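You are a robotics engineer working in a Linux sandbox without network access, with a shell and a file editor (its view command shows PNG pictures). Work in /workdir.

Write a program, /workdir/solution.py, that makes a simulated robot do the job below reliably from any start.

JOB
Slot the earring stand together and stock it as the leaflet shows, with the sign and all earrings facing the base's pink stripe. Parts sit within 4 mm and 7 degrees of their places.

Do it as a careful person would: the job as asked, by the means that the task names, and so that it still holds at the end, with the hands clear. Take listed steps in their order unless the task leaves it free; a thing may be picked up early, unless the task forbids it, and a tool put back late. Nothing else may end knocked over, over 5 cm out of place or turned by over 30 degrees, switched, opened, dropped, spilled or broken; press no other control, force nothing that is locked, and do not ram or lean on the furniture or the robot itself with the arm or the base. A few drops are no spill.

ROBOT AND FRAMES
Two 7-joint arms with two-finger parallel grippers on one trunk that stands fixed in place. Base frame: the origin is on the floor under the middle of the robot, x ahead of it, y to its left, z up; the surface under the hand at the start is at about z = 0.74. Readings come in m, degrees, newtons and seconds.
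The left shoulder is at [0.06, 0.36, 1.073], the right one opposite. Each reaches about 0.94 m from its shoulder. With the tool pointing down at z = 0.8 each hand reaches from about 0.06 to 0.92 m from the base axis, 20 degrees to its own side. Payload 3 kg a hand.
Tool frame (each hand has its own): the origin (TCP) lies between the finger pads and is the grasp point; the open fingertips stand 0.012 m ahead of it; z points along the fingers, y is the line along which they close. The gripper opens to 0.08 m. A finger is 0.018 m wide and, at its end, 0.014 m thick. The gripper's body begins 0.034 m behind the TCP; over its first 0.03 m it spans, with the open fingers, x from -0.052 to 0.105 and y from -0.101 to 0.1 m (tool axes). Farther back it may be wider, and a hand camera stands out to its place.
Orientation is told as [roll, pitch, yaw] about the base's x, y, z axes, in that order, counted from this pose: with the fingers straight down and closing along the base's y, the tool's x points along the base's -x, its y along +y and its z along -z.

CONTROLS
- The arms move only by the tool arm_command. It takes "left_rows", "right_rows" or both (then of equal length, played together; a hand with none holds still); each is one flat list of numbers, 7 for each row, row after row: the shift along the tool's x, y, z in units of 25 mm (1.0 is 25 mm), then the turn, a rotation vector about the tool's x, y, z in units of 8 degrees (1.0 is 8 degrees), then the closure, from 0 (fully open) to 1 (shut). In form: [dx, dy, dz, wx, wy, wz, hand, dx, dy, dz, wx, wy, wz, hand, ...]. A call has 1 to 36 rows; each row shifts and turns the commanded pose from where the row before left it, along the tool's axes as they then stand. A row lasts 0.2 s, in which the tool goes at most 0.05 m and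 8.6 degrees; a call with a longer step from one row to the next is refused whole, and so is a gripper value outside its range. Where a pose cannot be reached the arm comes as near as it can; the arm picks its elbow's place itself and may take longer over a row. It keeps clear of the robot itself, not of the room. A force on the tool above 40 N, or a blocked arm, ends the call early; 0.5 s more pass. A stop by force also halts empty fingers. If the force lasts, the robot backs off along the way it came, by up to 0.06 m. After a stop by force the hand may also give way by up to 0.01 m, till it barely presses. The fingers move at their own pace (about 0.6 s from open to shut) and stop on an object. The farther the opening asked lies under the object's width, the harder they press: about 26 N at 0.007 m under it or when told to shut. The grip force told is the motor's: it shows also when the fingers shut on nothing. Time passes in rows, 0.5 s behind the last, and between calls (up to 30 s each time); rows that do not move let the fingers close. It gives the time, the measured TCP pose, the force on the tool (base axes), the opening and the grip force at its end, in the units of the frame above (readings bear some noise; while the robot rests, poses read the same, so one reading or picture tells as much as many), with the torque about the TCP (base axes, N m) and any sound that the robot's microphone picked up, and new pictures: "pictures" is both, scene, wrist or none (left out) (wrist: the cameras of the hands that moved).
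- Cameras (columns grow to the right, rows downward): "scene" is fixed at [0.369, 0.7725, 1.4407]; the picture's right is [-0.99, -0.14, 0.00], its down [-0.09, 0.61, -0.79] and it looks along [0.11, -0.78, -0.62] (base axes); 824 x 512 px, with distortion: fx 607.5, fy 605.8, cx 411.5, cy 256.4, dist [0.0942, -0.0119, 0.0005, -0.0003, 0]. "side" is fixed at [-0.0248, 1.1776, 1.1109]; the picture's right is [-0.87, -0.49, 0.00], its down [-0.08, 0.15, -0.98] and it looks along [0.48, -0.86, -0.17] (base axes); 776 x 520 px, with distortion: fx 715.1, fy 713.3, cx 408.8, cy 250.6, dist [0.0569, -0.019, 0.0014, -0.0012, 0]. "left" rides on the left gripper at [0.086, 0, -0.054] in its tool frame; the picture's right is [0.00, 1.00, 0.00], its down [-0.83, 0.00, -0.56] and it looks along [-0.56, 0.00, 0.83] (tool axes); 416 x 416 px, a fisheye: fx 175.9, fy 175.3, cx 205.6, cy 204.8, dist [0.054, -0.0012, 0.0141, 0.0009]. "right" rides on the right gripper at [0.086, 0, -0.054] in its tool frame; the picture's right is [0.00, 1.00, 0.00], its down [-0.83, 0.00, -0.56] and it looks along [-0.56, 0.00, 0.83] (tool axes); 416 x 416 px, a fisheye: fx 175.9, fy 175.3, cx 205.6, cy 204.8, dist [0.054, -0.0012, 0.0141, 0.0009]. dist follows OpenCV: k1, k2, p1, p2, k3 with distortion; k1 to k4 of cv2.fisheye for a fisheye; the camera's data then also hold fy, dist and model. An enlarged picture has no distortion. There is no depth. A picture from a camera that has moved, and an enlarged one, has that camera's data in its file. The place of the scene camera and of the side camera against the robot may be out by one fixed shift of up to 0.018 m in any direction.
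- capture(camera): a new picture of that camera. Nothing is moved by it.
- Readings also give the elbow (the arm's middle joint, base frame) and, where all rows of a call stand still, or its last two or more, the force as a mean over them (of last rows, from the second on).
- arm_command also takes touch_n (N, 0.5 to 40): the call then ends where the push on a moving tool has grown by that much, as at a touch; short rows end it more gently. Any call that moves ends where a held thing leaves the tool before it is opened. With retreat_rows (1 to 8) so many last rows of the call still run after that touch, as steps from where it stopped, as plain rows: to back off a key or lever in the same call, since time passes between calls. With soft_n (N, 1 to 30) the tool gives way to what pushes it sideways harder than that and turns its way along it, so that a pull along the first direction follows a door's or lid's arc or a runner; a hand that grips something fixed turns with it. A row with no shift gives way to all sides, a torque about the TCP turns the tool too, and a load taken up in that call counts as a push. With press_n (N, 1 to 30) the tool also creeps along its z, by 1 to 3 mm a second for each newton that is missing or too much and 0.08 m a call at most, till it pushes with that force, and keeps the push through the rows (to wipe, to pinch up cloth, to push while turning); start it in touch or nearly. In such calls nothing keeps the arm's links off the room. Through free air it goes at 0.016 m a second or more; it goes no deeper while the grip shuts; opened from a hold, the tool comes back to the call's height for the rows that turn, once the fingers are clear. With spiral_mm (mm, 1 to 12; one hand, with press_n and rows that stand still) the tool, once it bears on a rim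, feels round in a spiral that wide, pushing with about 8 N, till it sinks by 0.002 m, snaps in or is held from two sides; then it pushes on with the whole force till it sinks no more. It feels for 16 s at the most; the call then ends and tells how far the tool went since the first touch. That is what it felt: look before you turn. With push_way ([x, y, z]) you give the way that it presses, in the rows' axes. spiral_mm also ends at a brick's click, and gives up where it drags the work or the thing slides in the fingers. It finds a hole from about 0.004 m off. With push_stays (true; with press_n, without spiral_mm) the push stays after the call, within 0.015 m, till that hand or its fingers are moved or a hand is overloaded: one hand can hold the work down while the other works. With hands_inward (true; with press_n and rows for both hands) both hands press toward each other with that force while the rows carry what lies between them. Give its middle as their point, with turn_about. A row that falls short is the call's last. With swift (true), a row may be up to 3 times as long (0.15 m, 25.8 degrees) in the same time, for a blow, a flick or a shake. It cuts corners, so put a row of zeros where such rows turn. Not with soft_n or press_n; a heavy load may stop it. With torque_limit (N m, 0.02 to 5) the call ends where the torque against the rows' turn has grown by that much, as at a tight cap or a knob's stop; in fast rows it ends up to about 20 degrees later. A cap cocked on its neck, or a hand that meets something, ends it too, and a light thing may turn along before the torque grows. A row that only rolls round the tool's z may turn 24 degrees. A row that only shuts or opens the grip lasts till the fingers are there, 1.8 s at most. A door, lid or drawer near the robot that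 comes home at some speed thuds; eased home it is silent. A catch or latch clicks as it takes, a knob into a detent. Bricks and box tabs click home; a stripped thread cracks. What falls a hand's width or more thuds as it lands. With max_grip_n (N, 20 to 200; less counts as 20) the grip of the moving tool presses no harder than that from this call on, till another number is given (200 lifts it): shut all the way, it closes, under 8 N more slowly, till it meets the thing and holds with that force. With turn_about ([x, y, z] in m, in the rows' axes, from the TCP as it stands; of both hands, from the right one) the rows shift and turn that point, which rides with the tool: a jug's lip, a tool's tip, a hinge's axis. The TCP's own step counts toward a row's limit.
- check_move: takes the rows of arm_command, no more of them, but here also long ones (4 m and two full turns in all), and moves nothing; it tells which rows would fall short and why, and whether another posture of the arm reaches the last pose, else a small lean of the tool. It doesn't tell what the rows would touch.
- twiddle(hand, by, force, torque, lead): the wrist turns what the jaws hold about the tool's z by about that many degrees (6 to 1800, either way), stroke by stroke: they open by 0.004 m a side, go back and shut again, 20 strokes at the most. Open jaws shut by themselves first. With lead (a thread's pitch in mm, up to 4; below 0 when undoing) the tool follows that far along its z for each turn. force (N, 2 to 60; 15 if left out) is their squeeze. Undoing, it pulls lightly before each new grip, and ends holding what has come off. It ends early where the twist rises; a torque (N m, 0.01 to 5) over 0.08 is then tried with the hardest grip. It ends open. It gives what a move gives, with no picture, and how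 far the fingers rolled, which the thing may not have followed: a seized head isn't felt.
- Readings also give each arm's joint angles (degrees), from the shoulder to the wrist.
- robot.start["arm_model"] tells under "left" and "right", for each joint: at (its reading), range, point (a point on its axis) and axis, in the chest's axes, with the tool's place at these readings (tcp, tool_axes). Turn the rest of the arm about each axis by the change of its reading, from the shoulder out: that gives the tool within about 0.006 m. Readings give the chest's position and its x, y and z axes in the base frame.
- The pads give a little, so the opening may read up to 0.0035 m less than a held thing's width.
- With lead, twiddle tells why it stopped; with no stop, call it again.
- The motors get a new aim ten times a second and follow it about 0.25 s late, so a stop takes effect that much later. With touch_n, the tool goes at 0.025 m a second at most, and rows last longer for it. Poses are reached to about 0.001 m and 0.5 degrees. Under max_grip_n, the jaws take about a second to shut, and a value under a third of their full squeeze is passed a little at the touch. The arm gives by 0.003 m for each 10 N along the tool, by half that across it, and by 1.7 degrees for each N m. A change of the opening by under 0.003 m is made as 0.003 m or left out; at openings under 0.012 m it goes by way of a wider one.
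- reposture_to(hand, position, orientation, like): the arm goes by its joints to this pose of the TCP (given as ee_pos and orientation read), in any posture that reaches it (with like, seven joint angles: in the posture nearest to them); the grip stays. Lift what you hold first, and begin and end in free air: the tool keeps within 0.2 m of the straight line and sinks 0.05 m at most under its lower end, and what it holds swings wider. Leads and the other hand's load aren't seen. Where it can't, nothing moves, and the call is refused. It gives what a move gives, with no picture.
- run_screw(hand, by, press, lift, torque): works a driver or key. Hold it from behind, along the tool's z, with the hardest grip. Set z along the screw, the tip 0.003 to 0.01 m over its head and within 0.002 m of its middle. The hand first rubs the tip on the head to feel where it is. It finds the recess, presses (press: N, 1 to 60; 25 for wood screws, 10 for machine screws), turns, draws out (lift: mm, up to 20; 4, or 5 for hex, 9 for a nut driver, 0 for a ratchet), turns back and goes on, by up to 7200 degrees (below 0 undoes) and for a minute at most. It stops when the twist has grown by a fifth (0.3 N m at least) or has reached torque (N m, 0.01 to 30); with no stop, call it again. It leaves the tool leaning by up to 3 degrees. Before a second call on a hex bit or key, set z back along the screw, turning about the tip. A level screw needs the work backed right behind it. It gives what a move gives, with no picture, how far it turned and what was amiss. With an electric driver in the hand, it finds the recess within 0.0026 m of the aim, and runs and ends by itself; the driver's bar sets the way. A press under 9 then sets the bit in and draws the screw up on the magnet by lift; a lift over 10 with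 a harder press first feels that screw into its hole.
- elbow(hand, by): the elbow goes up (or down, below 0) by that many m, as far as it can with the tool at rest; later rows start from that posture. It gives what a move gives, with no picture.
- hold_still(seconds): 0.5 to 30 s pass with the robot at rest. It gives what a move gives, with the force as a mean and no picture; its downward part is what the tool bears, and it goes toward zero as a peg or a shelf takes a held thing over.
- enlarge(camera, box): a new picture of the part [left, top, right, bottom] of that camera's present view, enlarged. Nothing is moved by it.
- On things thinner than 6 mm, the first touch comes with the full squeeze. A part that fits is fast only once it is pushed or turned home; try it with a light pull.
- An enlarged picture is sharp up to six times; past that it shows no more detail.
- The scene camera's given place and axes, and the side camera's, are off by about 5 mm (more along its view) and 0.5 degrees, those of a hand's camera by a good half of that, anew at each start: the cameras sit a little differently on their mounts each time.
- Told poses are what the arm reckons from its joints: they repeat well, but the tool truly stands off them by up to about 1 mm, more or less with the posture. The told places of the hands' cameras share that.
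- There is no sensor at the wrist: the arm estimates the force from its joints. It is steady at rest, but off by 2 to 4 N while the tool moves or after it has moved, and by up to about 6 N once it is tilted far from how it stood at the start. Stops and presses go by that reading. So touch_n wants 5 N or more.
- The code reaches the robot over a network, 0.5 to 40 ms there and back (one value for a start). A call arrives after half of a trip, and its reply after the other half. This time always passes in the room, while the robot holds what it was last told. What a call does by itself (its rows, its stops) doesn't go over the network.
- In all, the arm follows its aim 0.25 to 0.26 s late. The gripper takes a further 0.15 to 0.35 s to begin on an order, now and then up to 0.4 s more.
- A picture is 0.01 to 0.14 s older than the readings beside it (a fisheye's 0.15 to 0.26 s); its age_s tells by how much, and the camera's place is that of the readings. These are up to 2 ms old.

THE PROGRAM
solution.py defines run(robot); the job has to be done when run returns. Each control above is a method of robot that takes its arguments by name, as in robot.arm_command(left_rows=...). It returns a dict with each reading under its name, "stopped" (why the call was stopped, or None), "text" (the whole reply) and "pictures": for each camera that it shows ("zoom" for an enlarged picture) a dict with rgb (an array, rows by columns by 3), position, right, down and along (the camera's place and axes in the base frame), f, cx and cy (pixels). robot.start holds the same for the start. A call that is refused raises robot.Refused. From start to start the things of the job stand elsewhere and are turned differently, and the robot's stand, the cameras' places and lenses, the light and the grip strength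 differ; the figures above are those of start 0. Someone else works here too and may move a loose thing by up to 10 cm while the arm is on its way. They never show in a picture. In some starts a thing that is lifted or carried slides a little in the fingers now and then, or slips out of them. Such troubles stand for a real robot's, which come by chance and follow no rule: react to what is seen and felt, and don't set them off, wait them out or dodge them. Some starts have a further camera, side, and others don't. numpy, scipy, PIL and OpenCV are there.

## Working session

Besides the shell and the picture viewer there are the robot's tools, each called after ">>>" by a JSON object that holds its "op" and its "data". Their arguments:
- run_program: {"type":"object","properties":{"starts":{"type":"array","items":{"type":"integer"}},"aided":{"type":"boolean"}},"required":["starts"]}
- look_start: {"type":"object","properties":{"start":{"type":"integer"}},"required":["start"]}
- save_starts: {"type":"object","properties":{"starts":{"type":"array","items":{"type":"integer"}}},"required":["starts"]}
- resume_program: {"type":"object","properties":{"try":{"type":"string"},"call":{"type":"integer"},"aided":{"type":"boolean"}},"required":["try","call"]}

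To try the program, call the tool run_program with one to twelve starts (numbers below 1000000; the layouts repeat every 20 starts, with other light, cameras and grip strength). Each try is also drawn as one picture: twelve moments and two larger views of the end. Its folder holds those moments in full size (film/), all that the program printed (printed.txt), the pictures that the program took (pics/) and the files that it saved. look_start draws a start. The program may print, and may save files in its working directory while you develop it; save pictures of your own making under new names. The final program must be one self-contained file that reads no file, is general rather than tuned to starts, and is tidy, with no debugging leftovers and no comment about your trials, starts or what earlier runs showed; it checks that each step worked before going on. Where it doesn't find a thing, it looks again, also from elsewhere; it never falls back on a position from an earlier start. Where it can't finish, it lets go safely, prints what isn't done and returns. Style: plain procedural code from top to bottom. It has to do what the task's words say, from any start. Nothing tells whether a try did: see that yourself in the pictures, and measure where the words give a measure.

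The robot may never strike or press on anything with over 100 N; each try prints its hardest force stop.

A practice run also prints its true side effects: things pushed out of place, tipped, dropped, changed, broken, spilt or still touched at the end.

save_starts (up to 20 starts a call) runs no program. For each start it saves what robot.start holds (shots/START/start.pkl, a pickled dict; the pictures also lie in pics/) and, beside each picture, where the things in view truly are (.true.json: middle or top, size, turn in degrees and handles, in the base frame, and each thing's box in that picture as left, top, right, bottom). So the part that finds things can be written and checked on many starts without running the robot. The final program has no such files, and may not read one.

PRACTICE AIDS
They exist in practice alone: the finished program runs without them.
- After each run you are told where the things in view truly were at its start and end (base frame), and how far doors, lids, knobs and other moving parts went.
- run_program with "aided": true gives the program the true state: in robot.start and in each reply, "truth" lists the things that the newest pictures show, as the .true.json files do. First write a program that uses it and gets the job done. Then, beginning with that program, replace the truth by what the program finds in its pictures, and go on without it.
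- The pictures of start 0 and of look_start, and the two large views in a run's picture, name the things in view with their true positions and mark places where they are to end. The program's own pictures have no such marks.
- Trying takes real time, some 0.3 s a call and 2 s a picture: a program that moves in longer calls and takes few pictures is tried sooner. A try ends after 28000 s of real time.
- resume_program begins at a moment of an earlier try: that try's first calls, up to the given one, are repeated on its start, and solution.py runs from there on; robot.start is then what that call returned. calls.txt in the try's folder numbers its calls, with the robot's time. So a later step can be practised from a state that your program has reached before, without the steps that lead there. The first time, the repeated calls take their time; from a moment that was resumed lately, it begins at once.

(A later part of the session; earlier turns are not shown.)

```bash
cd /workdir; cat src/a_base.py src/b_fit.py
```

```text
"""Slot the earring stand together and stock it in the order of its leaflet.

Lengths are in mm and angles in degrees; a pose is a 4 x 4 matrix in the robot's base frame.
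The stand's frame lies in the middle of the base's top, with y pointing away from the pink stripe.
"""
from itertools import product

import cv2
import numpy as np
from scipy.ndimage import gaussian_filter1d
from scipy.optimize import least_squares
from scipy.spatial.transform import Rotation

inv = np.linalg.inv
norm = np.linalg.norm
state = {}


class Trouble(Exception):
    """A step did not work out."""


# ---------------------------------------------------------------- poses

def frame(x=0.0, y=0.0, z=0.0, rx=0.0, ry=0.0, rz=0.0):
    """The pose with this shift and rotation vector."""
    pose = np.eye(4)
    pose[:3, :3] = Rotation.from_rotvec([rx, ry, rz], degrees=True).as_matrix()
    pose[:3, 3] = x, y, z
    return pose


def six(pose):
    """The shift and rotation vector of a pose."""
    return np.r_[pose[:3, 3], Rotation.from_matrix(pose[:3, :3]).as_rotvec(degrees=True)]


def apply(pose, points):
    return np.asarray(points, float) @ pose[:3, :3].T + pose[:3, 3]


def wrap(angle):
    return (angle + 180) % 360 - 180


def unit(vector):
    return vector / norm(vector)


def angle_about(axis, first, second):
    return np.degrees(np.arctan2(np.cross(first, second) @ axis, first @ second))


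def yaw_of(pose):
    """The turn of a pose about the vertical, read from its y axis."""
    return np.degrees(np.arctan2(-pose[0, 1], pose[1, 1]))


def lean_of(pose):
    return np.degrees(np.arccos(np.clip(pose[2, 2], -1, 1)))


def raised(pose, height):
    return frame(z=height) @ pose


def differ(first, last):
    """By how far and by what angle two poses differ."""
    return norm(six(inv(first) @ last).reshape(2, 3), axis=1)


def blend(first, last, share):
    return first @ frame(*six(inv(first) @ last) * share)


DOWN = frame(ry=180)


# ---------------------------------------------------------------- shapes of the parts and of the hand

def ring(points):
    return [(points[i - 1], points[i]) for i in range(len(points))]


def oblong(x0, x1, y0, y1, z):
    return ring([(x0, y0, z), (x1, y0, z), (x1, y1, z), (x0, y1, z)])


def block_edges(x0, x1, y0, y1, z0, z1):
    uprights = [((x, y, z0), (x, y, z1)) for x in (x0, x1) for y in (y0, y1)]
    return oblong(x0, x1, y0, y1, z1) + oblong(x0, x1, y0, y1, z0) + uprights


def plate_edges(outline, thickness, axis):
    """The edges of a plate that is cut to an outline and is thin along the given axis."""
    faces = [[np.insert(np.array(p, float), axis, way * thickness / 2) for p in outline] for way in (-1, 1)]
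    return ring(faces[0]) + ring(faces[1]) + list(zip(*faces))


def filled(blocks, step=10):
    """Points that fill the blocks, each of which is (x0, x1, y0, y1, z0, z1)."""
    grids = [np.meshgrid(*[np.linspace(low, high, int((high - low) / step) + 2) for low, high in block])
             for block in np.reshape(blocks, (-1, 3, 2))]
    return np.concatenate([np.stack(grid, -1).reshape(-1, 3) for grid in grids])


def shape(edges, blocks, step):
    """Points along the edges with their directions, the blocks that make up the shape, and points all through it."""
    points, ways = [], []
    for a, b in np.array(edges, float):
        length = norm(b - a)
        count = max(3, int(length / step))
        points += [a + (b - a) * (k + 1) / (count + 1) for k in range(count)]
        ways += [(b - a) / length] * count
    return {'points': np.array(points), 'ways': np.array(ways), 'solids': [(np.eye(4), np.array(blocks, float))],
            'body': np.r_[points, filled(blocks)], 'middle': np.mean(points, axis=0)}


def joined(parts):
    """One shape made of several (pose, shape)."""
    return {'points': np.concatenate([apply(pose, part['points']) for pose, part in parts]),
            'ways': np.concatenate([part['ways'] @ pose[:3, :3].T for pose, part in parts]),
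            'solids': [solid for pose, part in parts for solid in solids_of(part, pose)],
            'body': np.concatenate([apply(pose, part['body']) for pose, part in parts])}


def solids_of(model, pose):
    return [(pose @ place, blocks) for place, blocks in model['solids']]


TABLE = 740.0
SIDE_X = 85.0
TIERS = ((-46.0, 20.0), (-2.0, 55.0), (40.0, 90.0))
COLUMNS = (0.0, -52.0, 52.0)
POST_Y, POST_TOP = 72.0, 175.0

BASE = shape(
    oblong(-110, 110, -90, 90, 0) + oblong(-110, 110, -90, 90, -20) + oblong(-70, 70, -84, -72, 0.1)
    + oblong(-88.15, -81.85, -40.3, 40.3, -0.2) + oblong(81.85, 88.15, -40.3, 40.3, -0.2),
    [(-110, 110, -90, 90, -20, -0.3)], 6)

SIDE_OUTLINE = [(-66, 0), (-66, 20), (-52, 20), (-52, 32), (-40, 32), (-40, 20), (-22, 20), (-22, 55), (-8, 55),
                (-8, 67), (4, 67), (4, 55), (22, 55), (22, 90), (34, 90), (34, 102), (46, 102), (46, 90), (60, 90),
                (60, 175), (84, 175), (84, 0), (40, 0), (40, -12), (-40, -12), (-40, 0)]
SIDE = shape(
    plate_edges(SIDE_OUTLINE, 6, 0),
    [(-3, 3, -40, 40, -12, 1), (-3, 3, -66, 84, 0, 20), (-3, 3, -22, 84, 0, 55), (-3, 3, 22, 84, 0, 90),
     (-3, 3, 60, 84, 0, 175)] + [(-3, 3, y - 6, y + 6, z - 1, z + 12) for y, z in TIERS], 5)

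RAIL = shape(
    block_edges(-105, 105, -13, 13, -15, 0)
    + [edge for x in (-SIDE_X, SIDE_X) for z in (-0.4, -14.6) for edge in oblong(x - 3.4, x + 3.4, -6.3, 6.3, z)]
    + [((x - 22, y, -0.4), (x + 22, y, -0.4)) for x in COLUMNS for y in (-1.25, 1.25)],
    [(-105, 105, -13, 13, -14.5, -0.5)], 5)

SIGN_OUTLINE = [(100, 44), (100, 0), (88.5, 0), (88.5, 15), (81.5, 15), (81.5, 0),
                (-81.5, 0), (-81.5, 15), (-88.5, 15), (-88.5, 0), (-100, 0), (-100, 44)]
SIGN = shape(
    [((a, y, b), (c, y, d)) for (a, b), (c, d) in ring(SIGN_OUTLINE)[1:] + [((-92, 52), (92, 52))] for y in (-2, 2)],
    [(-100, 100, -2, 2, 0, 44), (-92, 92, -2, 2, 0, 52)], 5)

CARD = shape(block_edges(-22, 22, -0.75, 0.75, 0, 58), [(-22, 22, -0.75, 0.75, 0, 58)], 3)

CARD_NESTS = [frame(x, y, -10) for y in (-50, 0, 50) for x in (-55, 0, 55)]
SIDE_NESTS = [frame(107), frame(157)]
CARD_TRAY = shape(oblong(-92, 179, -98, 91, 0), [(-92, 179, -98, 91, -18, -0.3)], 6)
KIT = joined([(np.eye(4), CARD_TRAY)] + [(nest, CARD) for nest in CARD_NESTS] + [(nest, SIDE) for nest in SIDE_NESTS])
SIGN_TRAY = shape(oblong(-120, 120, -194, 26, 10), [(-120, 120, -194, 26, -4, 9.7)], 6)
SIGN_KIT = joined([(np.eye(4), SIGN_TRAY), (np.eye(4), SIGN)])

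LEAFLET = joined([(frame(rx=-30), shape(
    ring([(-210, 0, 4), (210, 0, 4), (210, 0, 306), (-210, 0, 306)])
    + [((-205, 1, z), (205, 1, z)) for z in range(20, 300, 15)], [(-210, 210, 0.5, 2, 4, 306)], 12))])

HAND_BODY = [(-26, 26, -88, 88, -110, -34), (-26, 26, -102, 102, -110, -44), (-57, -26, -17, 17, -88, -41),
             (-48, 48, -48, 48, -220, -100)]
HAND_CAMERA = [(74, 112, -14, 14, -87, -45), (26, 80, -7, 7, -101, -66)]


def finger_blocks(gap, tip=12):
    half = gap / 2
    return [(-9.5, 9.5, half, half + 14.5, -10, tip), (-9.5, 9.5, -half - 14.5, -half, -10, tip),
            (-11, 11, half + 4, half + 26, -34, -9), (-11, 11, -half - 26, -half - 4, -34, -9)]


def hand_blocks(gap):
    return HAND_BODY + HAND_CAMERA + finger_blocks(gap)


def approach_blocks(gap):
    """The space that the hand needs to come up to a grasp, less the very fingertips, which may touch what lies beneath."""
    return np.add(HAND_BODY + HAND_CAMERA + finger_blocks(gap, tip=8), (0, 0, 0, 0, -35, 0))


def distances(pose, blocks, points):
    """The distances, up to 40 mm, from the blocks at this pose to those of the points that are near."""
    blocks = np.asarray(blocks, float)
    low, high = blocks[:, 0::2], blocks[:, 1::2]
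    local = apply(inv(pose), points)
    local = local[((local > low.min(0) - 40) & (local < high.max(0) + 40)).all(1), None]
    return np.r_[norm(np.maximum(np.maximum(low - local, local - high), 0), axis=2).min(1), 40]


def clearance(pose, blocks, points):
    """The least distance from the blocks at this pose to the points and to the table."""
    low, high = np.asarray(blocks)[:, 0::2], np.asarray(blocks)[:, 1::2]
    heights = apply(pose, (low + high) / 2)[:, 2] - (high - low) / 2 @ abs(pose[2, :3])
    return min(distances(pose, blocks, points).min(), heights.min() - TABLE)


# ---------------------------------------------------------------- what is known of the things

def make(kind, model, on=None, place=None):
    """A thing on the table, which may sit at a place on another thing."""
    pose = on['pose'] @ place if on else None
    return {'kind': kind, 'shape': model, 'pose': pose, 'home': pose, 'on': on, 'place': place, 'colour': None,
            'lost': False, 'fallen': False}


def known(*but):
    return [thing for thing in state['things'] if not thing['lost'] and all(thing is not other for other in but)]


def stand():
    return state['things'][0]


def parts_on(holder):
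    return [thing for thing in known() if thing['on'] is holder]


def unused(kind):
    return [thing for thing in known() if thing['kind'] == kind and thing['on'] is not stand()]


def whole(holder):
    """The shape of a thing with all that sits on it."""
    return joined([(np.eye(4), holder['shape'])] + [(part['place'], part['shape']) for part in parts_on(holder)])


def relocate(holder, pose):
    holder['pose'] = pose
    for part in parts_on(holder):
        part['pose'] = pose @ part['place']


def outline(thing, pose=None):
    return apply(thing['pose'] if pose is None else pose, thing['shape']['points'])


def obstacles(*but):
    """Points all through the known things."""
    return np.concatenate([apply(thing['pose'], thing['shape']['body']) for thing in known(*but)] + [np.zeros((0, 3))])


def solids_around(*but):
    return [solid for thing in known(*but) for solid in solids_of(thing['shape'], thing['pose'])]


# ---------------------------------------------------------------- fitting shapes to pictures

def pixels(picture, points):
    """Where points, given in the camera's axes, show in its picture."""
    x, y, z = points[..., 0], points[..., 1], points[..., 2]
    if picture.get('model') == 'fisheye':
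        radius = np.maximum(np.hypot(x, y), 1e-9)
        angle = np.arctan2(radius, z)
        scale = angle * np.polyval(np.r_[picture['dist'][::-1], 1], angle ** 2) / radius
    else:
        scale = 1 / np.maximum(z, 1e-3)
    return np.stack([picture['cx'] + picture['f'] * scale * x,
                     picture['cy'] + picture.get('fy', picture['f']) * scale * y], -1)


def project(view, points):
    return pixels(view['picture'], apply(inv(view['place']), points))


def in_picture(view, spots, border=4):
    picture = view['picture']
    height, width = picture['rgb'].shape[:2]
    inside = np.all((spots > border) & (spots < np.array([width, height]) - 1 - border), axis=-1)
    if picture.get('model') == 'fisheye':
        inside &= norm(spots - [picture['cx'], picture['cy']], axis=-1) < width / 2 - border - 4
    return inside


def hidden(eye, points, solids, grow):
    """Which points lie behind one of the solids (pose, blocks), each grown by so much."""
    behind = np.zeros(len(points), bool)
    for pose, blocks in solids:
        blocks = np.asarray(blocks, float)
        start = apply(inv(pose), eye)
        rays = (apply(inv(pose), points) - start)[:, None] + 1e-9
        low, high = (blocks[:, 0::2] - grow - start) / rays, (blocks[:, 1::2] + grow - start) / rays
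        enter, leave = np.minimum(low, high).max(2), np.maximum(low, high).min(2)
        behind |= ((enter < leave) & (enter < 1) & (leave > 0)).any(1)
    return behind


def edge_candidates(picture, spots, normals, reach):
    """Offsets along the normals at which the picture has an edge, and how distinct each is (0 to 1)."""
    offsets = np.arange(-reach - 3, reach + 3.01, 0.5)
    along = normals[:, ::-1] * [-1, 1]
    image = picture['rgb'].astype(np.float32)
    colour = 0
    for aside in (-1.0, 0.0, 1.0):
        at = ((spots + aside * along)[:, None] + offsets[:, None] * normals[:, None]).astype(np.float32)
        colour = colour + cv2.remap(image, at[..., 0], at[..., 1], cv2.INTER_CUBIC, borderMode=cv2.BORDER_REPLICATE)
    slope = norm(gaussian_filter1d(colour * 2 / 3, 1.5, axis=1, order=1), axis=2)[:, 5:-5]
    before, middle, after = slope[:, :-2], slope[:, 1:-1], slope[:, 2:]
    strength = np.where((middle > before) & (middle >= after), middle ** 2 / (middle ** 2 + 5.0 ** 2), 0)
    place = offsets[6:-6] + 0.25 * (before - after) / np.minimum(before - 2 * middle + after, -1e-6)
    best = np.argsort(-strength, axis=1)[:, :2 + int(reach // 5)]
    strength = np.take_along_axis(strength, best, 1)
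    return np.where(strength > 0.1, np.take_along_axis(place, best, 1), 1e3), strength


def edge_evidence(view, model, pose, pivot, spread, solids):
    """For the model's edge points in sight: their pixels, normals, motion per unit of spread, and nearby edges."""
    points, ways = apply(pose, model['points']), model['ways'] @ pose[:3, :3].T
    eye = view['place'][:3, 3]
    spots = project(view, points)
    along = project(view, points + 0.01 * ways) - spots
    seen = in_picture(view, spots) & (norm(np.cross(ways, points - eye), axis=1) > 0.25 * norm(points - eye, axis=1))
    seen &= ~hidden(eye, points, solids_of(model, pose), -0.03) & ~hidden(eye, points, view['solids'] + solids, 0)
    if 'known' in view:
        seen[seen] = ~view['known'][tuple(np.round(spots[seen]).astype(int).T[::-1])]
    if not seen.any():
        return None
    points, spots = points[seen], spots[seen]
    normals = along[seen][:, ::-1] * [1, -1] / norm(along[seen], axis=1)[:, None]
    motion = np.stack([((project(view, apply(pivot @ frame(*step) @ inv(pivot), points)) - spots) * normals).sum(1)
                       for step in np.diag(spread) * 0.01], 1) * 100
    reach = int(np.clip(2.5 * np.percentile(norm(motion, axis=1), 90), 3, 40))
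    offsets, strength = edge_candidates(view['picture'], spots, normals, reach)
    spare = ((0, 0), (0, 10 - offsets.shape[1]))
    return {'points': model['points'][seen], 'spots': spots, 'normals': normals, 'motion': motion,
            'offsets': np.pad(offsets, spare, constant_values=1e3), 'strength': np.pad(strength, spare)}


def matches(evidence, moves, tolerance):
    """For each trial move: each point's best edge offset, and how well it agrees."""
    miss = evidence['offsets'] - (moves @ evidence['motion'].T)[..., None].astype(np.float32)
    agreement = evidence['strength'] * np.maximum(1 - (miss / tolerance) ** 2, 0) ** 2
    best = agreement.argmax(2)
    return evidence['offsets'][np.arange(best.shape[1]), best], agreement.max(2)


def fit(views, model, pose, spread, solids=(), pivot=None):
    """The pose at which the model's edges best match the views, and the share of them that match.

    spread holds the uncertainty of the given pose along and about the axes of the pivot (by default its own).
    """
    pivot = pose if pivot is None else pivot
    spread = np.asarray(spread, float)
    chance = np.random.default_rng(0)
    move, fitted = np.zeros(6), pose
    for stage in range(3):
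        parts = [edge_evidence(view, model, fitted, pivot, spread, list(solids)) for view in views]
        if sum(len(part['spots']) for part in parts if part) < 3:
            return {'pose': pose, 'support': 0.0, 'count': 0, 'marks': []}
        evidence = {key: np.concatenate([part[key] for part in parts if part]) for key in ('motion', 'offsets', 'strength')}
        used = (evidence['strength'] > 0).any(0)
        used[0] = True
        for key in ('offsets', 'strength'):
            evidence[key] = evidence[key][:, used].astype(np.float32)
        motion = evidence['motion']
        if stage == 0:
            trials = chance.normal(size=(800, 6)) * chance.uniform(0.2, 1.3, (800, 1))
            coarse = np.clip(np.median(norm(motion, axis=1)) / 2, 3, 10)
            trials = trials[np.argsort(-matches(evidence, trials, coarse)[1].sum(1))[:40]]
            tolerances = np.geomspace(coarse, 1.5, 7)
        elif stage == 1:
            loose = np.linalg.cholesky(inv(motion.T @ motion / 25 ** 2 + np.eye(6)))
            trials = chance.normal(size=(40, 6)) @ loose.T
            tolerances = np.geomspace(4, 1.5, 6)
        else:
            trials, tolerances = np.zeros((0, 6)), [1.5, 1.2, 1.2]
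        trials = np.r_[trials, np.zeros((1, 6))]
        for tolerance in tolerances:
            offsets, weights = matches(evidence, trials, tolerance)
            weighted = weights[:, None] * motion.T * (2 / tolerance) ** 2
            pull = weighted @ np.where(weights > 0, offsets, 0)[..., None] - move[:, None]
            trials = np.linalg.solve(weighted @ motion + np.eye(6), pull)[..., 0]
        offsets, weights = matches(evidence, trials, 1.5)
        best = np.argmax(weights.sum(1) - 0.5 * ((trials + move) ** 2).sum(1))
        move = move + trials[best]
        fitted = pivot @ frame(*move * spread) @ inv(pivot) @ pose
    marks, first = [], 0
    for view, part in zip(views, parts):
        if part:
            rows = slice(first, first + len(part['spots']))
            good = weights[best, rows] > 0.3
            found = part['spots'] + offsets[best, rows, None] * part['normals']
            marks.append((view, part['points'][good], found[good], part['normals'][good]))
            first = rows.stop
    telling = motion[:, :3][:, spread[:3] > 0] ** 2 + 1e-9
    weakest = (weights[best] @ telling / telling.sum(0)).min()
    return {'pose': fitted, 'support': float(np.sqrt(weights[best].mean() * weakest)), 'count': len(motion), 'marks': marks}


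def fit_widely(views, model, pose, spread, solids=(), pivot=None, factors=(1, 2.5)):
    """Like fit, but also tries farther afield, and takes such a result where it is clearly better."""
    fits = [fit(views, model, pose, np.multiply(spread, factor), solids, pivot) for factor in factors]
    return fits[int(np.argmax([found['support'] - 0.05 * index for index, found in enumerate(fits)]))]
```

```bash
cd /workdir; cat src/b_search.py src/c_move.py
```

```text
def edge_field(views, xs, ys, level):
    """The edges that the views show on a level plane, with their doubled direction in two channels."""
    grid = np.stack(np.meshgrid(xs, ys, [level]), -1)[:, :, 0]
    field, count = 0, 0
    for view in views:
        spots = project(view, grid).astype(np.float32)
        image = cv2.GaussianBlur(view['picture']['rgb'].astype(np.float32), (0, 0), 0.7)
        along_y, along_x = np.gradient(cv2.remap(image, spots[..., 0], spots[..., 1], cv2.INTER_LINEAR), axis=(0, 1))
        slope, inside = ((along_x + 1j * along_y) ** 2).sum(2), in_picture(view, spots)
        field, count = field + inside * slope / (abs(slope) + 10 ** 2), count + inside
    field = field / np.maximum(count, 1)
    return cv2.GaussianBlur(np.dstack([field.real, field.imag]).astype(np.float32), (0, 0), 1)


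def search(views, model, height, area, yaws, count):
    """The level poses at this height, in an area (x0, x1, y0, y1) and a range of yaws, that suit the views best."""
    cell = 2.5
    points, ways = model['points'], model['ways']
    used = (abs(ways[:, 2]) < 0.1) & ~hidden(np.array([0, -2000.0, 5000]), points, model['solids'], -0.03)
    points, ways = points[used], ways[used, 0] + 1j * ways[used, 1]
    half = int(norm(points[:, :2], axis=1).max() / cell) + 1
    xs, ys = (np.arange(low - half * cell, high + half * cell, cell) for low, high in np.reshape(area, (2, 2)))
    levels = np.round(points[:, 2] / 2) * 2
    fields = {level: edge_field(views, xs, ys, height + level) for level in set(levels) if (levels == level).mean() > 0.06}
    peaks = []
    for yaw in np.arange(*yaws, 2.5):
        turn, score = np.exp(1j * np.radians(yaw)), 0
        for level, field in fields.items():
            spots = (points[:, 0] + 1j * points[:, 1])[levels == level] * turn / cell + half * (1 + 1j)
            stencil = np.zeros((2 * half + 1, 2 * half + 1), np.complex64)
            np.add.at(stencil, (np.round(spots.imag).astype(int), np.round(spots.real).astype(int)),
                      -(ways[levels == level] * turn) ** 2)
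            score = score + cv2.matchTemplate(field, np.dstack([stencil.real, stencil.imag]), cv2.TM_CCORR)
        rows, columns = np.nonzero((score == cv2.dilate(score, np.ones((9, 9)))) & (score > 0.6 * score.max()))
        peaks += [(score[j, i], xs[i + half], ys[j + half], yaw) for j, i in zip(rows, columns)]
    best = []
    for score, x, y, yaw in sorted(peaks, reverse=True):
        if all(np.hypot(x - a, y - b) + 2 * abs(wrap(yaw - c)) > 20 for a, b, c in best):
            best.append((x, y, yaw))
            if len(best) == count:
                break
    return [frame(x, y, height, rz=yaw) for x, y, yaw in best]


def known_edges(view):
    """The pixels of a view that the edges of the known things, or the print on them, account for."""
    mask = np.zeros(view['picture']['rgb'].shape[:2], np.uint8)
    for thing in known():
        points = outline(thing)
        points = points[apply(inv(view['place']), points)[:, 2] > 20]
        spots = np.round(np.clip(project(view, points), -2000, 2000)).astype(np.int32)
        if thing['kind'] in ('leaflet', 'card') and len(spots):
            cv2.fillConvexPoly(mask, cv2.convexHull(spots), 1)
        for spot in spots[~hidden(view['place'][:3, 3], points, solids_around(), -0.5)]:
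            cv2.circle(mask, spot.tolist(), 4, 1, -1)
    return mask > 0


def fresh_edges(view):
    """The picture's edges with their doubled direction in two channels, faded where they are accounted for."""
    image = cv2.GaussianBlur(view['picture']['rgb'].astype(np.float32), (0, 0), 0.7)
    down, right = np.gradient(image, axis=(0, 1))
    slope = ((right + 1j * down) ** 2).sum(2)
    field = slope / (abs(slope) + 6 ** 2) * np.where(view['known'], 0.15, 1)
    return np.pad(np.dstack([field.real, field.imag]), ((1, 1), (1, 1), (0, 0))).astype(np.float32)


def edge_scores(view, field, points, ways, turns, spots):
    """How well edge points with these directions suit the view's edges, for each of many turns and positions."""
    back, picture = inv(view['place']), view['picture']
    turned = (back[:3, :3] @ turns).astype(np.float32)
    x, y, z = (turned @ points.T + apply(back, spots).astype(np.float32)[..., None]).transpose(1, 0, 2)
    dx, dy, dz = (turned @ ways.T).transpose(1, 0, 2)
    z = np.maximum(z, 1)
    along = ((dx * z - x * dz) + 1j * (dy * z - y * dz)) ** 2
    rows = np.clip(picture['cy'] + picture['f'] * y / z + 1.5, 0, field.shape[0] - 1).astype(int)
    columns = np.clip(picture['cx'] + picture['f'] * x / z + 1.5, 0, field.shape[1] - 1).astype(int)
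    return -(field[rows, columns] * along.conj() / (abs(along) + 0.1 * z * z)).real.mean(1)


def rummage(views, model, point, reach):
    """Likely poses of a part that may lie in any way around a point: many guesses, of which the best are varied."""
    chance, fields, count = state['chance'], [fresh_edges(view) for view in views], 240000
    picked = chance.permutation(len(model['points']))
    points, ways = (model['points'] - model['middle'])[picked].astype(np.float32), model['ways'][picked].astype(np.float32)

    def scores(turns, spots, blur, used):
        total = 0
        for view, field in zip(views, fields):
            field = cv2.GaussianBlur(field, (0, 0), blur).view(np.complex64)[..., 0]
            total = total + np.concatenate([edge_scores(view, field, points[:used], ways[:used], turns[k:k + 5000], spots[k:k + 5000])
                                            for k in range(0, len(spots), 5000)])
        return total - (spots[:, 2] + lowest(turns) < TABLE - 5)

    def lowest(turns):
        return (turns[:, 2] @ points[:100].T).min(1)

    turns = (Rotation.from_rotvec(chance.uniform(0, 2 * np.pi, (count, 1)) * (0, 0, 1))
             * Rotation.from_rotvec(chance.normal(size=(count, 3)) * chance.uniform(0, 0.45, (count, 1)))
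             * Rotation.create_group('O')[chance.integers(24, size=count)]).as_matrix()
    spots = np.c_[point[:2] + chance.normal(size=(count, 2)) * reach / 2, TABLE - lowest(turns) + chance.exponential(20, count)]
    spots[::5, 2] += chance.uniform(0, 190, count // 5)
    score = scores(turns, spots, 6, 40)
    for keep, blur in ((2000, 6), (1200, 5), (700, 4), (450, 3), (300, 3), (200, 2), (150, 2), (100, 1.3), (60, 1.3), (10, 1.3)):
        order, tries = np.argsort(-score)[:3 * keep + 30], min(int(9000 / keep) + 8, 80)
        cells = np.round(np.c_[spots[order] / 20, turns[order].reshape(-1, 9) * 2])
        best = order[np.sort(np.unique(cells + 0, axis=0, return_index=True)[1])][:keep]
        size = blur * chance.uniform(0.1, 1.2, (len(best), tries, 1)) * (np.arange(tries) > 0)[:, None]
        moves = (chance.normal(size=(len(best), tries, 6)) * size).reshape(-1, 6)
        turns = Rotation.from_rotvec(moves[:, 3:] * (0.015, 0.015, 0.01)).as_matrix() @ turns[best].repeat(tries, 0)
        spots = spots[best].repeat(tries, 0) + moves[:, :3]
        score = scores(turns, spots, blur, 120)
        best = score.reshape(-1, tries).argmax(1) + np.arange(len(best)) * tries
        turns, spots, score = turns[best], spots[best], score[best]
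    return [np.r_[np.c_[turn, spot - turn @ model['middle']], [(0, 0, 0, 1)]] for turn, spot in zip(turns, spots)]


def colours_at(views, points):
    """The colour of each point, as a mean over the views that show it."""
    total, count = 1e-3, 1e-3
    for view in views:
        spots = project(view, points.reshape(len(points), -1, 3)).astype(np.float32)
        inside = in_picture(view, spots)[..., None]
        total = total + inside * cv2.remap(view['picture']['rgb'], spots[..., 0], spots[..., 1], cv2.INTER_LINEAR)
        count = count + inside
    return (total / count).reshape(points.shape)


def pinkness(views, strip, solids=()):
    """Above 0 if the strip along this pose's x, facing its z, shows pink; below 0 if not; 0 if it is out of sight."""
    points, colours = apply(strip, [(x, y, 0) for x in range(-60, 61, 10) for y in (-2, 2)]), []
    for view in views:
        eye = view['place'][:3, 3]
        if unit(apply(inv(strip), eye))[2] > 0.15:
            seen = in_picture(view, project(view, points)) & ~hidden(eye, points, view['solids'] + list(solids), 0)
            colours += list(colours_at([view], points)[seen])
    if len(colours) < 6:
        return 0
    red, green, blue = np.transpose(colours) + 1
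    return np.percentile(np.log(red * blue / green ** 2), 70) - 0.2
# ---------------------------------------------------------------- moving the hands

OUTWARD = {'left': 1, 'right': -1}
OTHER = {'left': 'right', 'right': 'left'}


def call(control, **arguments):
    try:
        reply = getattr(state['robot'], control)(**arguments)
    except state['robot'].Refused as refusal:
        raise Trouble('the robot refused a call (%s)' % refusal)
    state['readings'].update(reply)
    return reply


def tool(hand):
    """The measured pose of a hand's tool."""
    readings = state['readings']
    pose = frame(*np.array(readings[hand + '_ee_pos']) * 1000 + state['reading error'][hand])
    pose[:3, :3] = Rotation.from_euler('xyz', readings[hand + '_orientation'], degrees=True).as_matrix()
    return pose @ DOWN


def gap_of(hand):
    return state['readings'][hand + '_finger_gap'] * 1000


def mind_load(hand, slipped):
    """Keeps track of the part that a hand holds, and notices when it is gone."""
    thing = state['held'][hand]
    if thing:
        thing['pose'] = tool(hand) @ thing['hold']
        if slipped or gap_of(hand) < 0.6 * thing['grasp']['width'] - 0.5:
            state['held'][hand] = None
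            thing.update(lost=True, fallen=True)
            raise Trouble('the %s slipped out of the fingers' % thing['kind'])


def drive(hand, poses, step=45, touch=None):
    """Moves the tool through the poses, so many mm a row at most. It may end at a touch of so many N, and tells if it did."""
    rows, aim = [], state['aim'][hand]
    for pose in poses:
        start = aim
        count = int(np.ceil(max(*differ(start, pose) / (step, min(8, step)), 1)))
        for k in range(count):
            ahead = blend(start, pose, (k + 1) / count)
            rows += [*six(inv(aim) @ ahead) / [25, 25, 25, 8, 8, 8], 1 - state['opening'][hand] / 80]
            aim = ahead
    for first in range(0, len(rows), 36 * 7):
        arguments = {hand + '_rows': [float(value) for value in rows[first:first + 36 * 7]]}
        stopped = call('arm_command', **arguments, **({'touch_n': touch} if touch else {}))['stopped']
        track(hand)
        state['aim'][hand] = tool(hand) if stopped else aim
        if stopped:
            print('STOP', hand, stopped[:90], six(tool(hand) @ DOWN), state['readings']['time'], gap_of(hand))
        mind_load(hand, 'left the tool' in (stopped or ''))
        mind_load(OTHER[hand], False)
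        if stopped and not touch:
            raise Trouble('the arm was stopped')
        if stopped:
            return True
    return False


def keep_elbow_up(hand):
    """Swings the elbow back up once it has drifted outward or inward, where it might meet a wall."""
    elbow = np.array(state['readings'][hand + '_elbow']) * 1000 - shoulder(hand)
    wrist = apply(tool(hand), (0, 0, -150)) - shoulder(hand)
    if abs(elbow[0] * wrist[1] - elbow[1] * wrist[0]) / norm(wrist[:2]) > 40:
        try:
            call('elbow', hand=hand, by=0.2)
        except Trouble:
            return
        state['aim'][hand] = tool(hand)


def grip(hand, opening):
    state['opening'][hand] = opening
    drive(hand, [state['aim'][hand]])


def settle_on(hand, goal, tolerance, point=(0, 0, 0)):
    """Brings a point of the tool to its goal as exactly as the joints allow: a load from above, empty fingers from behind."""
    way = np.array([0, 0, 1]) if state['held'][hand] else -goal[:3, 2]
    for attempt in range(8):
        miss = six(inv(goal) @ tool(hand))
        off = apply(tool(hand), point) - apply(goal, point)
        if attempt > 3:
            print('   settle', attempt, miss, off, state['readings'][hand + '_joint angles'], state['readings'][hand + '_contact_force'])
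        if max(norm(off[:2]), abs(off[2]) / 2, norm(miss[3:])) < tolerance + 0.04 * attempt:
            return
        aim = state['aim'][hand] @ frame(*-miss * (0.8 if norm(miss) < 3 else 1))
        if max(differ(aim, goal)) > 5:
            state['aim'][hand] = tool(hand)
            return
        drive(hand, [frame(*way * back) @ aim for back in (6, 4, 2, 0)], step=12)


def shoulder(hand):
    joint = state['readings']['arm_model'][hand]['point'][1]
    return (np.array(state['readings']['chest position']) + joint) * 1000


def posture(hand, pose):
    """With the elbow up: the distance from shoulder to wrist, and the roll, bend and turn of the wrist's three joints."""
    along, out = pose[:3, 2], apply(pose, (0, 0, -207)) - shoulder(hand)
    forearm = out
    for _ in range(4):
        hinge = unit(np.cross(forearm, along))
        wrist = out - 88 * np.cross(along, hinge)
        length, elbow = norm(wrist), unit(np.cross((0, 0, 1), wrist))
        drop = np.arccos(np.clip((length ** 2 + 393 ** 2 - 327 ** 2) / (2 * length * 393), -1, 1)) + np.radians(12)
        forearm = (np.cos(drop) * wrist + np.sin(drop) * np.cross(elbow, wrist)) / length
    turn = wrap(45 * OUTWARD[hand] - angle_about(along, hinge, pose[:3, 1]))
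    return length, angle_about(forearm, elbow, hinge), angle_about(hinge, forearm, along), turn


def strain(hand, pose):
    """Nothing for an easy pose, and 1 or more for one where the arm is all stretched, folded or twisted."""
    length, roll, bend, turn = posture(hand, pose)
    beyond = (length - 661) / 50, (222 - length) / 40, (abs(roll) - 95) / 30, (15 - bend) / 20, (abs(turn) - 115) / 40
    return (np.maximum(beyond, 0) ** 2).sum()


def surroundings(hand):
    """Points all through what a hand and its load may run into."""
    other = OTHER[hand]
    return np.r_[obstacles(state['held'][hand]), apply(tool(other), filled(hand_blocks(gap_of(other)), 15))]


def room(hand, pose, points):
    """How far the hand and its load would be from the points at this pose."""
    held = state['held'][hand]
    load = clearance(*solids_of(held['shape'], raised(pose, -8) @ held['hold'])[0], points) if held else 40
    return min(clearance(pose, hand_blocks(max(gap_of(hand), state['opening'][hand])), points), load)


def backed_off(hand, pose, needed, least=0):
    """The first pose behind this one, along the tool, at which the hand has so much room."""
    points = surroundings(hand)
    for back in range(least, 200, 4):
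        if room(hand, pose @ frame(z=-back), points) >= needed:
            break
    return pose @ frame(z=-back)


def swing_and_twist(pose):
    """The rotation vector by which a tool is swung from pointing down, and its yaw before that."""
    axis = np.cross((0, 0, -1), pose[:3, 2]) + 1e-9
    swing = unit(axis) * lean_of(pose @ DOWN)
    return swing, yaw_of(frame(0, 0, 0, *-swing) @ pose)


def way_across(hand, start, goal):
    """Poses from start to goal that turn the wrist the way round that its range allows."""
    ends = []
    for pose in (start, goal):
        x, y, _ = pose[:3, 3] - shoulder(hand)
        swing, twist = swing_and_twist(pose)
        _, roll, _, turn = posture(hand, pose)
        about = np.degrees(np.arctan2(y, x)) + turn - 45 * OUTWARD[hand] - roll / 2
        ends.append(np.r_[pose[:3, 3], swing, about + wrap(twist - about)])
    change = ends[1] - ends[0]
    count = int(np.ceil(max(norm(change[:3]) / 44, (norm(change[3:6]) + abs(change[6])) / 7.9, 1)))
    return [frame(*values[:6]) @ frame(rz=values[6]) @ DOWN for values in np.linspace(*ends, count + 1)]


def go(hand, goal, slack=8):
    """Takes the hand and its load up, across at the lowest height that is free, and down to the goal."""
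    start, points = state['aim'][hand], surroundings(hand)
    needed = min(18, room(hand, start, points) - 1, room(hand, goal, points) - 1)
    for height in np.arange(min(start[2, 3], goal[2, 3], 1240), 1250, 15):
        across = way_across(hand, *[raised(pose, max(height - pose[2, 3], 0)) for pose in (start, goal)])
        between = [blend(a, b, 0.5) for a, b in zip(across, across[1:])]
        if all(room(hand, pose, points) >= (needed if len(across) < 4 else 18) for pose in across + between):
            break
    rise = across[:1] * 2 if across[0][2, 3] > start[2, 3] else []
    fall = [across[-1], goal] if across[-1][2, 3] > goal[2, 3] else []
    turn = sum(differ(a, b)[1] for a, b in zip(across, across[1:]))
    legs = np.array_split(np.array(across[1:]), int(max(len(across) / 15, turn / 36)) + 1)
    for index, leg in enumerate(legs):
        drive(hand, (rise if index == 0 else []) + list(leg) + (fall if leg is legs[-1] else []))
        if len(across) > 3:
            keep_elbow_up(hand)
    state['aim'][hand] = tool(hand)
    if max(differ(tool(hand), goal)) > 5:
        print('SHORT', hand, six(tool(hand) @ DOWN), six(goal @ DOWN), state['readings'][hand + '_joint angles'])
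    if max(differ(tool(hand), goal)) > slack:
        raise Trouble('the hand fell short of its goal')


def park(hand):
    """Puts a hand aside, out of the other's way."""
    if not state['held'][hand]:
        state['opening'][hand] = 80
    pose = frame(420, stand()['pose'][1, 3] + 380 * OUTWARD[hand], 1070) @ DOWN
    if max(differ(pose, tool(hand))) > 15:
        go(hand, backed_off(hand, pose, 25), slack=60)


# ---------------------------------------------------------------- looking

def told_place(picture):
    place = frame(*np.array(picture['position']) * 1000)
    place[:3, :3] = Rotation.from_matrix(np.c_[picture['right'], picture['down'], picture['along']]).as_matrix()
    return place


def view_of(hand, picture):
    """A picture of a hand's camera, with the camera's true place and what of the hands may be in the way."""
    pose = told_place(picture) @ inv(state['mount'][hand])
    state['reading error'][hand] += (pose - tool(hand))[:3, 3] * 0.6
    solids = [(pose, HAND_BODY + finger_blocks(gap_of(hand))), (tool(OTHER[hand]), hand_blocks(gap_of(OTHER[hand])))]
    return {'picture': picture, 'place': told_place(picture) @ state['lens error'][hand], 'solids': solids, 'tool': pose}


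def look(hand, points, margin=8):
    """An enlarged view of these points from the hand's camera, taken at rest."""
    if state['rested'] != state['readings']['time']:
        state['rested'] = call('hold_still', seconds=0.5)['time']
    lens = state['lens'][hand]
    spots = pixels(lens, apply(inv(tool(hand) @ state['mount'][hand]), points))
    size = lens['rgb'].shape[0]
    half = np.clip(np.ptp(spots, axis=0).max() / 2 + margin, size / 12, size / 3)
    middle = np.clip((spots.min(0) + spots.max(0)) / 2, half + 20, size - half - 20)
    box = [int(v) for v in np.r_[middle - half, middle + half]]
    return view_of(hand, call('enlarge', camera=hand, box=box)['pictures']['zoom'])


def watching(point, heading, height, back=0.0, pitch=0.0):
    """A tool pose with the camera at this height over a point, and so far back from it along the heading."""
    return frame(*point, rz=heading) @ frame(-back, 0, height, ry=-pitch) @ DOWN @ frame(-86, 0, 54)
```

```bash
cd /workdir; cat src/d_find.py
```

```text
# ---------------------------------------------------------------- finding the things

WORKTOP = (250, 850, -560, 480)
VANTAGES = ({'left': (270, 230), 'right': (280, -290)}, {'left': (330, 320), 'right': (350, -250)},
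            {'left': (240, 170), 'right': (320, -340)})
COLOURS = ('purple', 'teal', 'yellow')
STRIPE, LABEL = frame(0, -78), frame(0, -2, 42, rx=90)
CARD_FACE = np.array([(x, -0.75, z) for x in (-12, -6, 0, 6, 12) for z in (46, 50)])
ALIKE = {'rail': [frame(rx=turn) for turn in (90, 180, 270)], 'sign': [frame(ry=180)]}


def levelled(pose, height):
    return frame(*pose[:2, 3], height, rz=yaw_of(pose))


def corners(area, height):
    return np.array([(x, y, height) for x in area[:2] for y in area[2:]], float)


def square(point, half):
    return point[0] - half, point[0] + half, point[1] - half, point[1] + half


def overlook(vantage, pitch=0):
    """Takes both hands high over the table's near edge. With a pitch, the left camera looks farther ahead."""
    for hand in sorted(OTHER, key=lambda hand: tool(hand)[1, 3] * OUTWARD[hand]):
        height = 450 if state['held'][hand] else 375
        go(hand, watching((*vantage[hand], TABLE), 0, height, 0, pitch * (hand == 'left')), slack=60)


def wide_views():
    return [look(hand, corners((300, 800, y * OUTWARD[hand] - 150, y * OUTWARD[hand] + 150), TABLE), margin=0)
            for hand in OTHER for y in (60, 380)]


def recognise(views, model, poses):
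    """Where the views show the model standing, at or near one of these level poses; the first ones are the likelier."""
    fits = [fit(views, model, pose, (6, 4, 2, 0.3, 0.3, 2)) for pose in poses]
    best = fits[int(np.argmax([found['support'] - 0.05 * index for index, found in enumerate(fits)]))]
    note('recognise', views, model, best)
    if best['support'] < 0.3:
        raise Trouble('the base or a tray was not found')
    return levelled(best['pose'], poses[0][2, 3])


def find_leaflet(vantage):
    """The leaflet is the sheet, leaning back from the robot, that is whiter than all around it."""
    def rim(inset):
        x, low, high = 210 - inset, 4 + inset, 306 - inset
        edges = ring([(-x, 0, low), (x, 0, low), (x, 0, high), (-x, 0, high)])
        return apply(frame(rx=-30), [np.linspace(a, b, 8, endpoint=False) for a, b in edges]).reshape(-1, 3)

    overlook(vantage, pitch=30)
    views = [look('left', np.r_[corners((550, 850, -100, 520), TABLE), [(900, 200, 1020)]], margin=0)]
    spots = np.stack(np.meshgrid(np.arange(450, 1000, 8), np.arange(-150, 500, 12), [TABLE]), -1).reshape(-1, 1, 3)
    peaks = []
    for yaw in np.arange(-135, -45, 3):
        inner, outer = (colours_at(views, spots + apply(frame(rz=yaw), rim(inset))).min(-1) for inset in (10, -14))
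        contrast = np.clip(inner - outer, -20, 30).mean(1)
        peaks.append((contrast.max(), yaw, contrast.argmax()))
    _, yaw, index = max(peaks)
    found = fit(views, LEAFLET, frame(*spots[index, 0], rz=yaw), (10, 8, 1, 0.1, 0.1, 2.5))
    note('leaflet', views, LEAFLET, found)
    if found['support'] < 0.4:
        raise Trouble('the leaflet was not found')
    return {**make('leaflet', LEAFLET), 'pose': levelled(found['pose'], TABLE)}


def find_fixtures(vantage):
    """Finds the leaflet, the base, and the two trays with the parts that stand in them."""
    leaflet, base = find_leaflet(vantage), make('base', BASE)
    card_tray, sign_tray = make('card tray', CARD_TRAY), make('sign tray', SIGN_TRAY)
    overlook(vantage)
    views = wide_views()
    for thing, model, height in ((base, BASE, 20), (card_tray, KIT, 18), (sign_tray, SIGN_KIT, 4)):
        thing['pose'] = recognise(views, model, search(views, model, TABLE + height, WORKTOP, (-180, 180), 3))
    for thing, half_turn, strip in ((base, frame(rz=180), STRIPE), (sign_tray, frame(y=-168, rz=180), LABEL)):
        print('PINK', [pinkness(views, pose @ strip) for pose in (thing['pose'], thing['pose'] @ half_turn)])
        thing['pose'] = max(thing['pose'], thing['pose'] @ half_turn, key=lambda pose: pinkness(views, pose @ strip))
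    state['things'] = [base, card_tray, sign_tray, leaflet, make('sign', SIGN, sign_tray, np.eye(4))]
    state['things'] += [make('side', SIDE, card_tray, nest) for nest in SIDE_NESTS]
    state['things'] += [make('card', CARD, card_tray, nest) for nest in CARD_NESTS]


def calibrate(hand):
    """Finds how the hand's camera sits on its mount from four views of the base."""
    base, marks = stand(), []
    park(OTHER[hand])
    x, y, _ = base['pose'][:3, 3] - shoulder(hand)
    middle = np.degrees(np.arctan2(y, x)) - 25 * OUTWARD[hand]
    for turn, height, back, aside in ((0, 240, 140, 80), (0, 240, 140, -80), (70, 190, 80, 0), (-70, 190, 80, 0)):
        pose = watching(base['pose'][:3, 3], middle + turn * OUTWARD[hand], height, back) @ frame(y=aside)
        go(hand, backed_off(hand, pose, 25), slack=60)
        view = look(hand, outline(base))
        found = fit_widely([view], BASE, base['pose'], (4, 4, 2.5, 0.4, 0.4, 1.2), solids_around(base))
        note('cal', [view], BASE, found, base['pose'])
        if found['support'] < 0.5:
            raise Trouble('the base is not where it was')
        base['pose'] = levelled(found['pose'], TABLE + 20)
        marks += found['marks']

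    def misses(values):
        pose = base['pose'] @ frame(*values[6:9], rz=values[9])
        return np.concatenate([((pixels(view['picture'], apply(inv(view['place'] @ frame(*values[:6])) @ pose, points))
                                 - spots) * normals).sum(1) for view, points, spots, normals in marks] + [values[8:9] * 3])

    result = least_squares(misses, np.zeros(10), loss='soft_l1', f_scale=0.4)
    values = result.x
    print('K', hand, values, np.median(abs(result.fun)), np.percentile(abs(result.fun), 90))
    state['lens error'][hand] = state['lens error'][hand] @ frame(*values[:6])
    base['pose'] = base['pose'] @ frame(*values[6:8], rz=values[9])


def refine(holder, hands=('left', 'right')):
    """Corrects the pose of a thing that stands on the table from enlarged views, and returns these."""
    model = whole(holder)
    views = [look(hand, apply(holder['pose'], model['points']), 10) for hand in hands]
    found = fit_widely(views, model, holder['pose'], (4, 4, 1, 0.1, 0.1, 1.5), solids_around(holder, *parts_on(holder)))
    note('refine', views, model, found, holder['pose'])
    if found['support'] < 0.33:
        raise Trouble('the %s was not found' % holder['kind'])
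    relocate(holder, levelled(found['pose'], holder['pose'][2, 3]))
    return views


def read_colours(views):
    """Sorts the cards into three of each colour."""
    cards = unused('card')
    red, green, blue = np.log([np.median(colours_at(views, apply(card['pose'], CARD_FACE)), axis=0) + 5 for card in cards]).T
    marks = np.array([blue - green, green - red, (red + green) / 2 - blue])
    print(np.sort(marks)[:, 5:7].ravel())
    for colour, mark in zip(COLOURS, marks):
        for index in np.argsort(mark)[-3:]:
            cards[index]['colour'] = colour
    if any(card['colour'] is None for card in cards):
        raise Trouble('the colours of the cards are not clear')


def views_around(point, reach, hands):
    """Three views of the table around a point, from different sides, by the nearest of these hands."""
    hand = min(hands, key=lambda hand: norm(point - shoulder(hand)))
    park(OTHER[hand])
    state['opening'][hand] = 80
    x, y, _ = point - shoulder(hand)
    ahead, options, chosen, views = np.degrees(np.arctan2(y, x)), [], [], []
    for turn in np.arange(-120, 121, 20) + state['chance'].uniform(-10, 10):
        pose = backed_off(hand, watching((*point[:2], TABLE), ahead + turn, 280 + reach / 2, 170 + reach / 4), 30)
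        options.append((strain(hand, pose) + max(abs(pose[1, 3]) - 420, 0) / 50 + abs(turn) / 200, turn, pose))
    for _, turn, pose in sorted(options, key=lambda option: option[0]):
        if len(chosen) < 3 and all(abs(turn - other) > 50 for other, _ in chosen):
            chosen.append((turn, pose))
    for _, pose in sorted(chosen, key=lambda choice: choice[0]):
        go(hand, pose, slack=200)
        views.append(look(hand, np.r_[corners(square(point, reach + 30), TABLE), corners(square(point, 60), TABLE + 170)], margin=0))
    return views


def fit_loose(views, thing, pose, factors=(1,)):
    """Fits a part that may lie in any way, though not inside another thing."""
    model = thing['shape']
    found = fit_widely(views, model, pose, (3, 3, 3, 2, 2, 2), solids_around(thing), pose @ frame(*model['middle']), factors)
    if (distances(*solids_of(model, found['pose'])[0], obstacles(thing)) < 1).sum() > 0.3 * len(model['body']):
        found['support'] = 0
    return found


def weigh(views, thing, pose):
    """Fits a lost part and rates the result. Of a plate's two faces, the front is the pink one, or else the one that was."""
    found, faces = fit_loose(views, thing, pose), []
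    for turn in (0, 180) if thing['kind'] in ('sign', 'card') else (0,):
        pose = found['pose'] @ frame(rz=turn)
        pink = pinkness(views, pose @ LABEL, solids_around()) if thing['kind'] == 'sign' else 0
        faces.append((np.clip(pink, -0.1, 0.15) - differ(pose, thing['pose'])[1] / 6000, pose))
    bonus, pose = max(faces, key=lambda face: face[0])
    return {**found, 'pose': pose, 'merit': (found['support'] - 0.45 + bonus) * found['count']}


def find_part(views, thing, point, reach, places):
    """Finds a lost part in the views: where it was, at one of these places on the stand, or lying around the point."""
    views = [{**view, 'known': known_edges(view)} for view in views]
    seats = [(stand(), place) for place in places] + ([(thing['on'], thing['place'])] if thing['on'] else [])
    poses = [holder['pose'] @ place for holder, place in seats] + [thing['home']]
    poses += rummage(views, thing['shape'], point, reach)
    best = max((weigh(views, thing, pose) for pose in poses), key=lambda found: found['merit'])
    middle = frame(*thing['shape']['middle'])
    others = [weigh(views, thing, best['pose'] @ middle @ turn @ inv(middle)) for turn in ALIKE.get(thing['kind'], [])]
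    print('  merits', [(round(f['support'], 2), f['count'], round(f['merit'])) for f in [best] + others if f['support']])
    best = max([best] + others, key=lambda found: found['merit'])
    note('hunt %s lean %d' % (thing['kind'], lean_of(best['pose'])), views, thing['shape'], best)
    if best['support'] > 0.55 and best['count'] > 0.4 * len(thing['shape']['points']):
        thing.update(lost=False, on=None, pose=best['pose'], home=best['pose'])
        for holder, place in seats:
            if all(differ(best['pose'], holder['pose'] @ place) < (3, 4)):
                thing.update(on=holder, place=place, pose=holder['pose'] @ place)


def find_lost(places=()):
    """Looks for the parts whose pose is not known, first near where they were last and then farther around."""
    hands = [hand for hand in OTHER if not state['held'][hand]]
    for reach in (150, 150, 260):
        lost = [thing for thing in state['things'] if thing['lost']]
        if lost:
            point = apply(lost[0]['pose'], lost[0]['shape']['middle'])
            views = views_around(point, reach, hands)
            for thing in lost:
                find_part(views, thing, point, reach, places if thing is lost[0] else ())
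    if any(thing['lost'] for thing in state['things']):
        raise Trouble('a part was not found')


def from_any_vantage(step):
    """Tries a step of looking from one vantage point after another."""
    for vantage in VANTAGES[:-1]:
        try:
            return step(vantage)
        except Trouble as trouble:
            print('again:', trouble)
            continue
    return step(VANTAGES[-1])


def survey(vantage):
    """Finds all things."""
    find_fixtures(vantage)
    for hand in OTHER:
        calibrate(hand)
    _, card_tray, sign_tray, leaflet = state['things'][:4]
    overlook(vantage)
    read_colours(refine(card_tray))
    refine(sign_tray)
    overlook(vantage, pitch=30)
    refine(leaflet, ['left'])
    state['things'] += [{**make('rail', RAIL, sign_tray, frame(0, y, 25)), 'on': None, 'lost': True} for y in (-110, -55, -165)]
    find_lost()


def survey_again(vantage):
    """Finds the stand and the trays anew, for when they may have been moved, and notes the loose parts that are gone."""
    overlook(vantage)
    views = wide_views()
    for holder in state['things'][:3]:
        if holder is stand() or parts_on(holder):
            model, pose, yaw = whole(holder), holder['pose'], yaw_of(holder['pose'])
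            poses = search(views, model, pose[2, 3], square(pose[:3, 3], 130), (yaw - 45, yaw + 45), 2)
            relocate(holder, recognise(views, model, [pose] + poses))
            refine(holder)
    for thing in known(*state['things'][:4], *state['held'].values()):
        if thing['on'] is None and fit_loose(views, thing, thing['pose'])['support'] < 0.45:
            thing['lost'] = True


def begin(robot):
    start = robot.start
    state.update({'robot': robot, 'readings': dict(start), 'things': [], 'grasps': {}, 'rested': None,
                  'chance': np.random.default_rng(0)})
    state['reading error'] = {hand: np.zeros(3) for hand in OTHER}
    state['aim'] = {hand: tool(hand) for hand in OTHER}
    state['opening'] = {hand: 80 for hand in OTHER}
    state['held'] = {hand: None for hand in OTHER}
    state['lens'] = {hand: start['pictures'][hand] for hand in OTHER}
    state['lens error'] = {hand: np.eye(4) for hand in OTHER}
    state['mount'] = {hand: inv(tool(hand)) @ told_place(state['lens'][hand]) for hand in OTHER}
    for hand in OTHER:
        state['mount'][hand][:3, 3] = 86, 0, -54
        drive(hand, [raised(tool(hand), max(1060 - tool(hand)[2, 3], 0))])
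```

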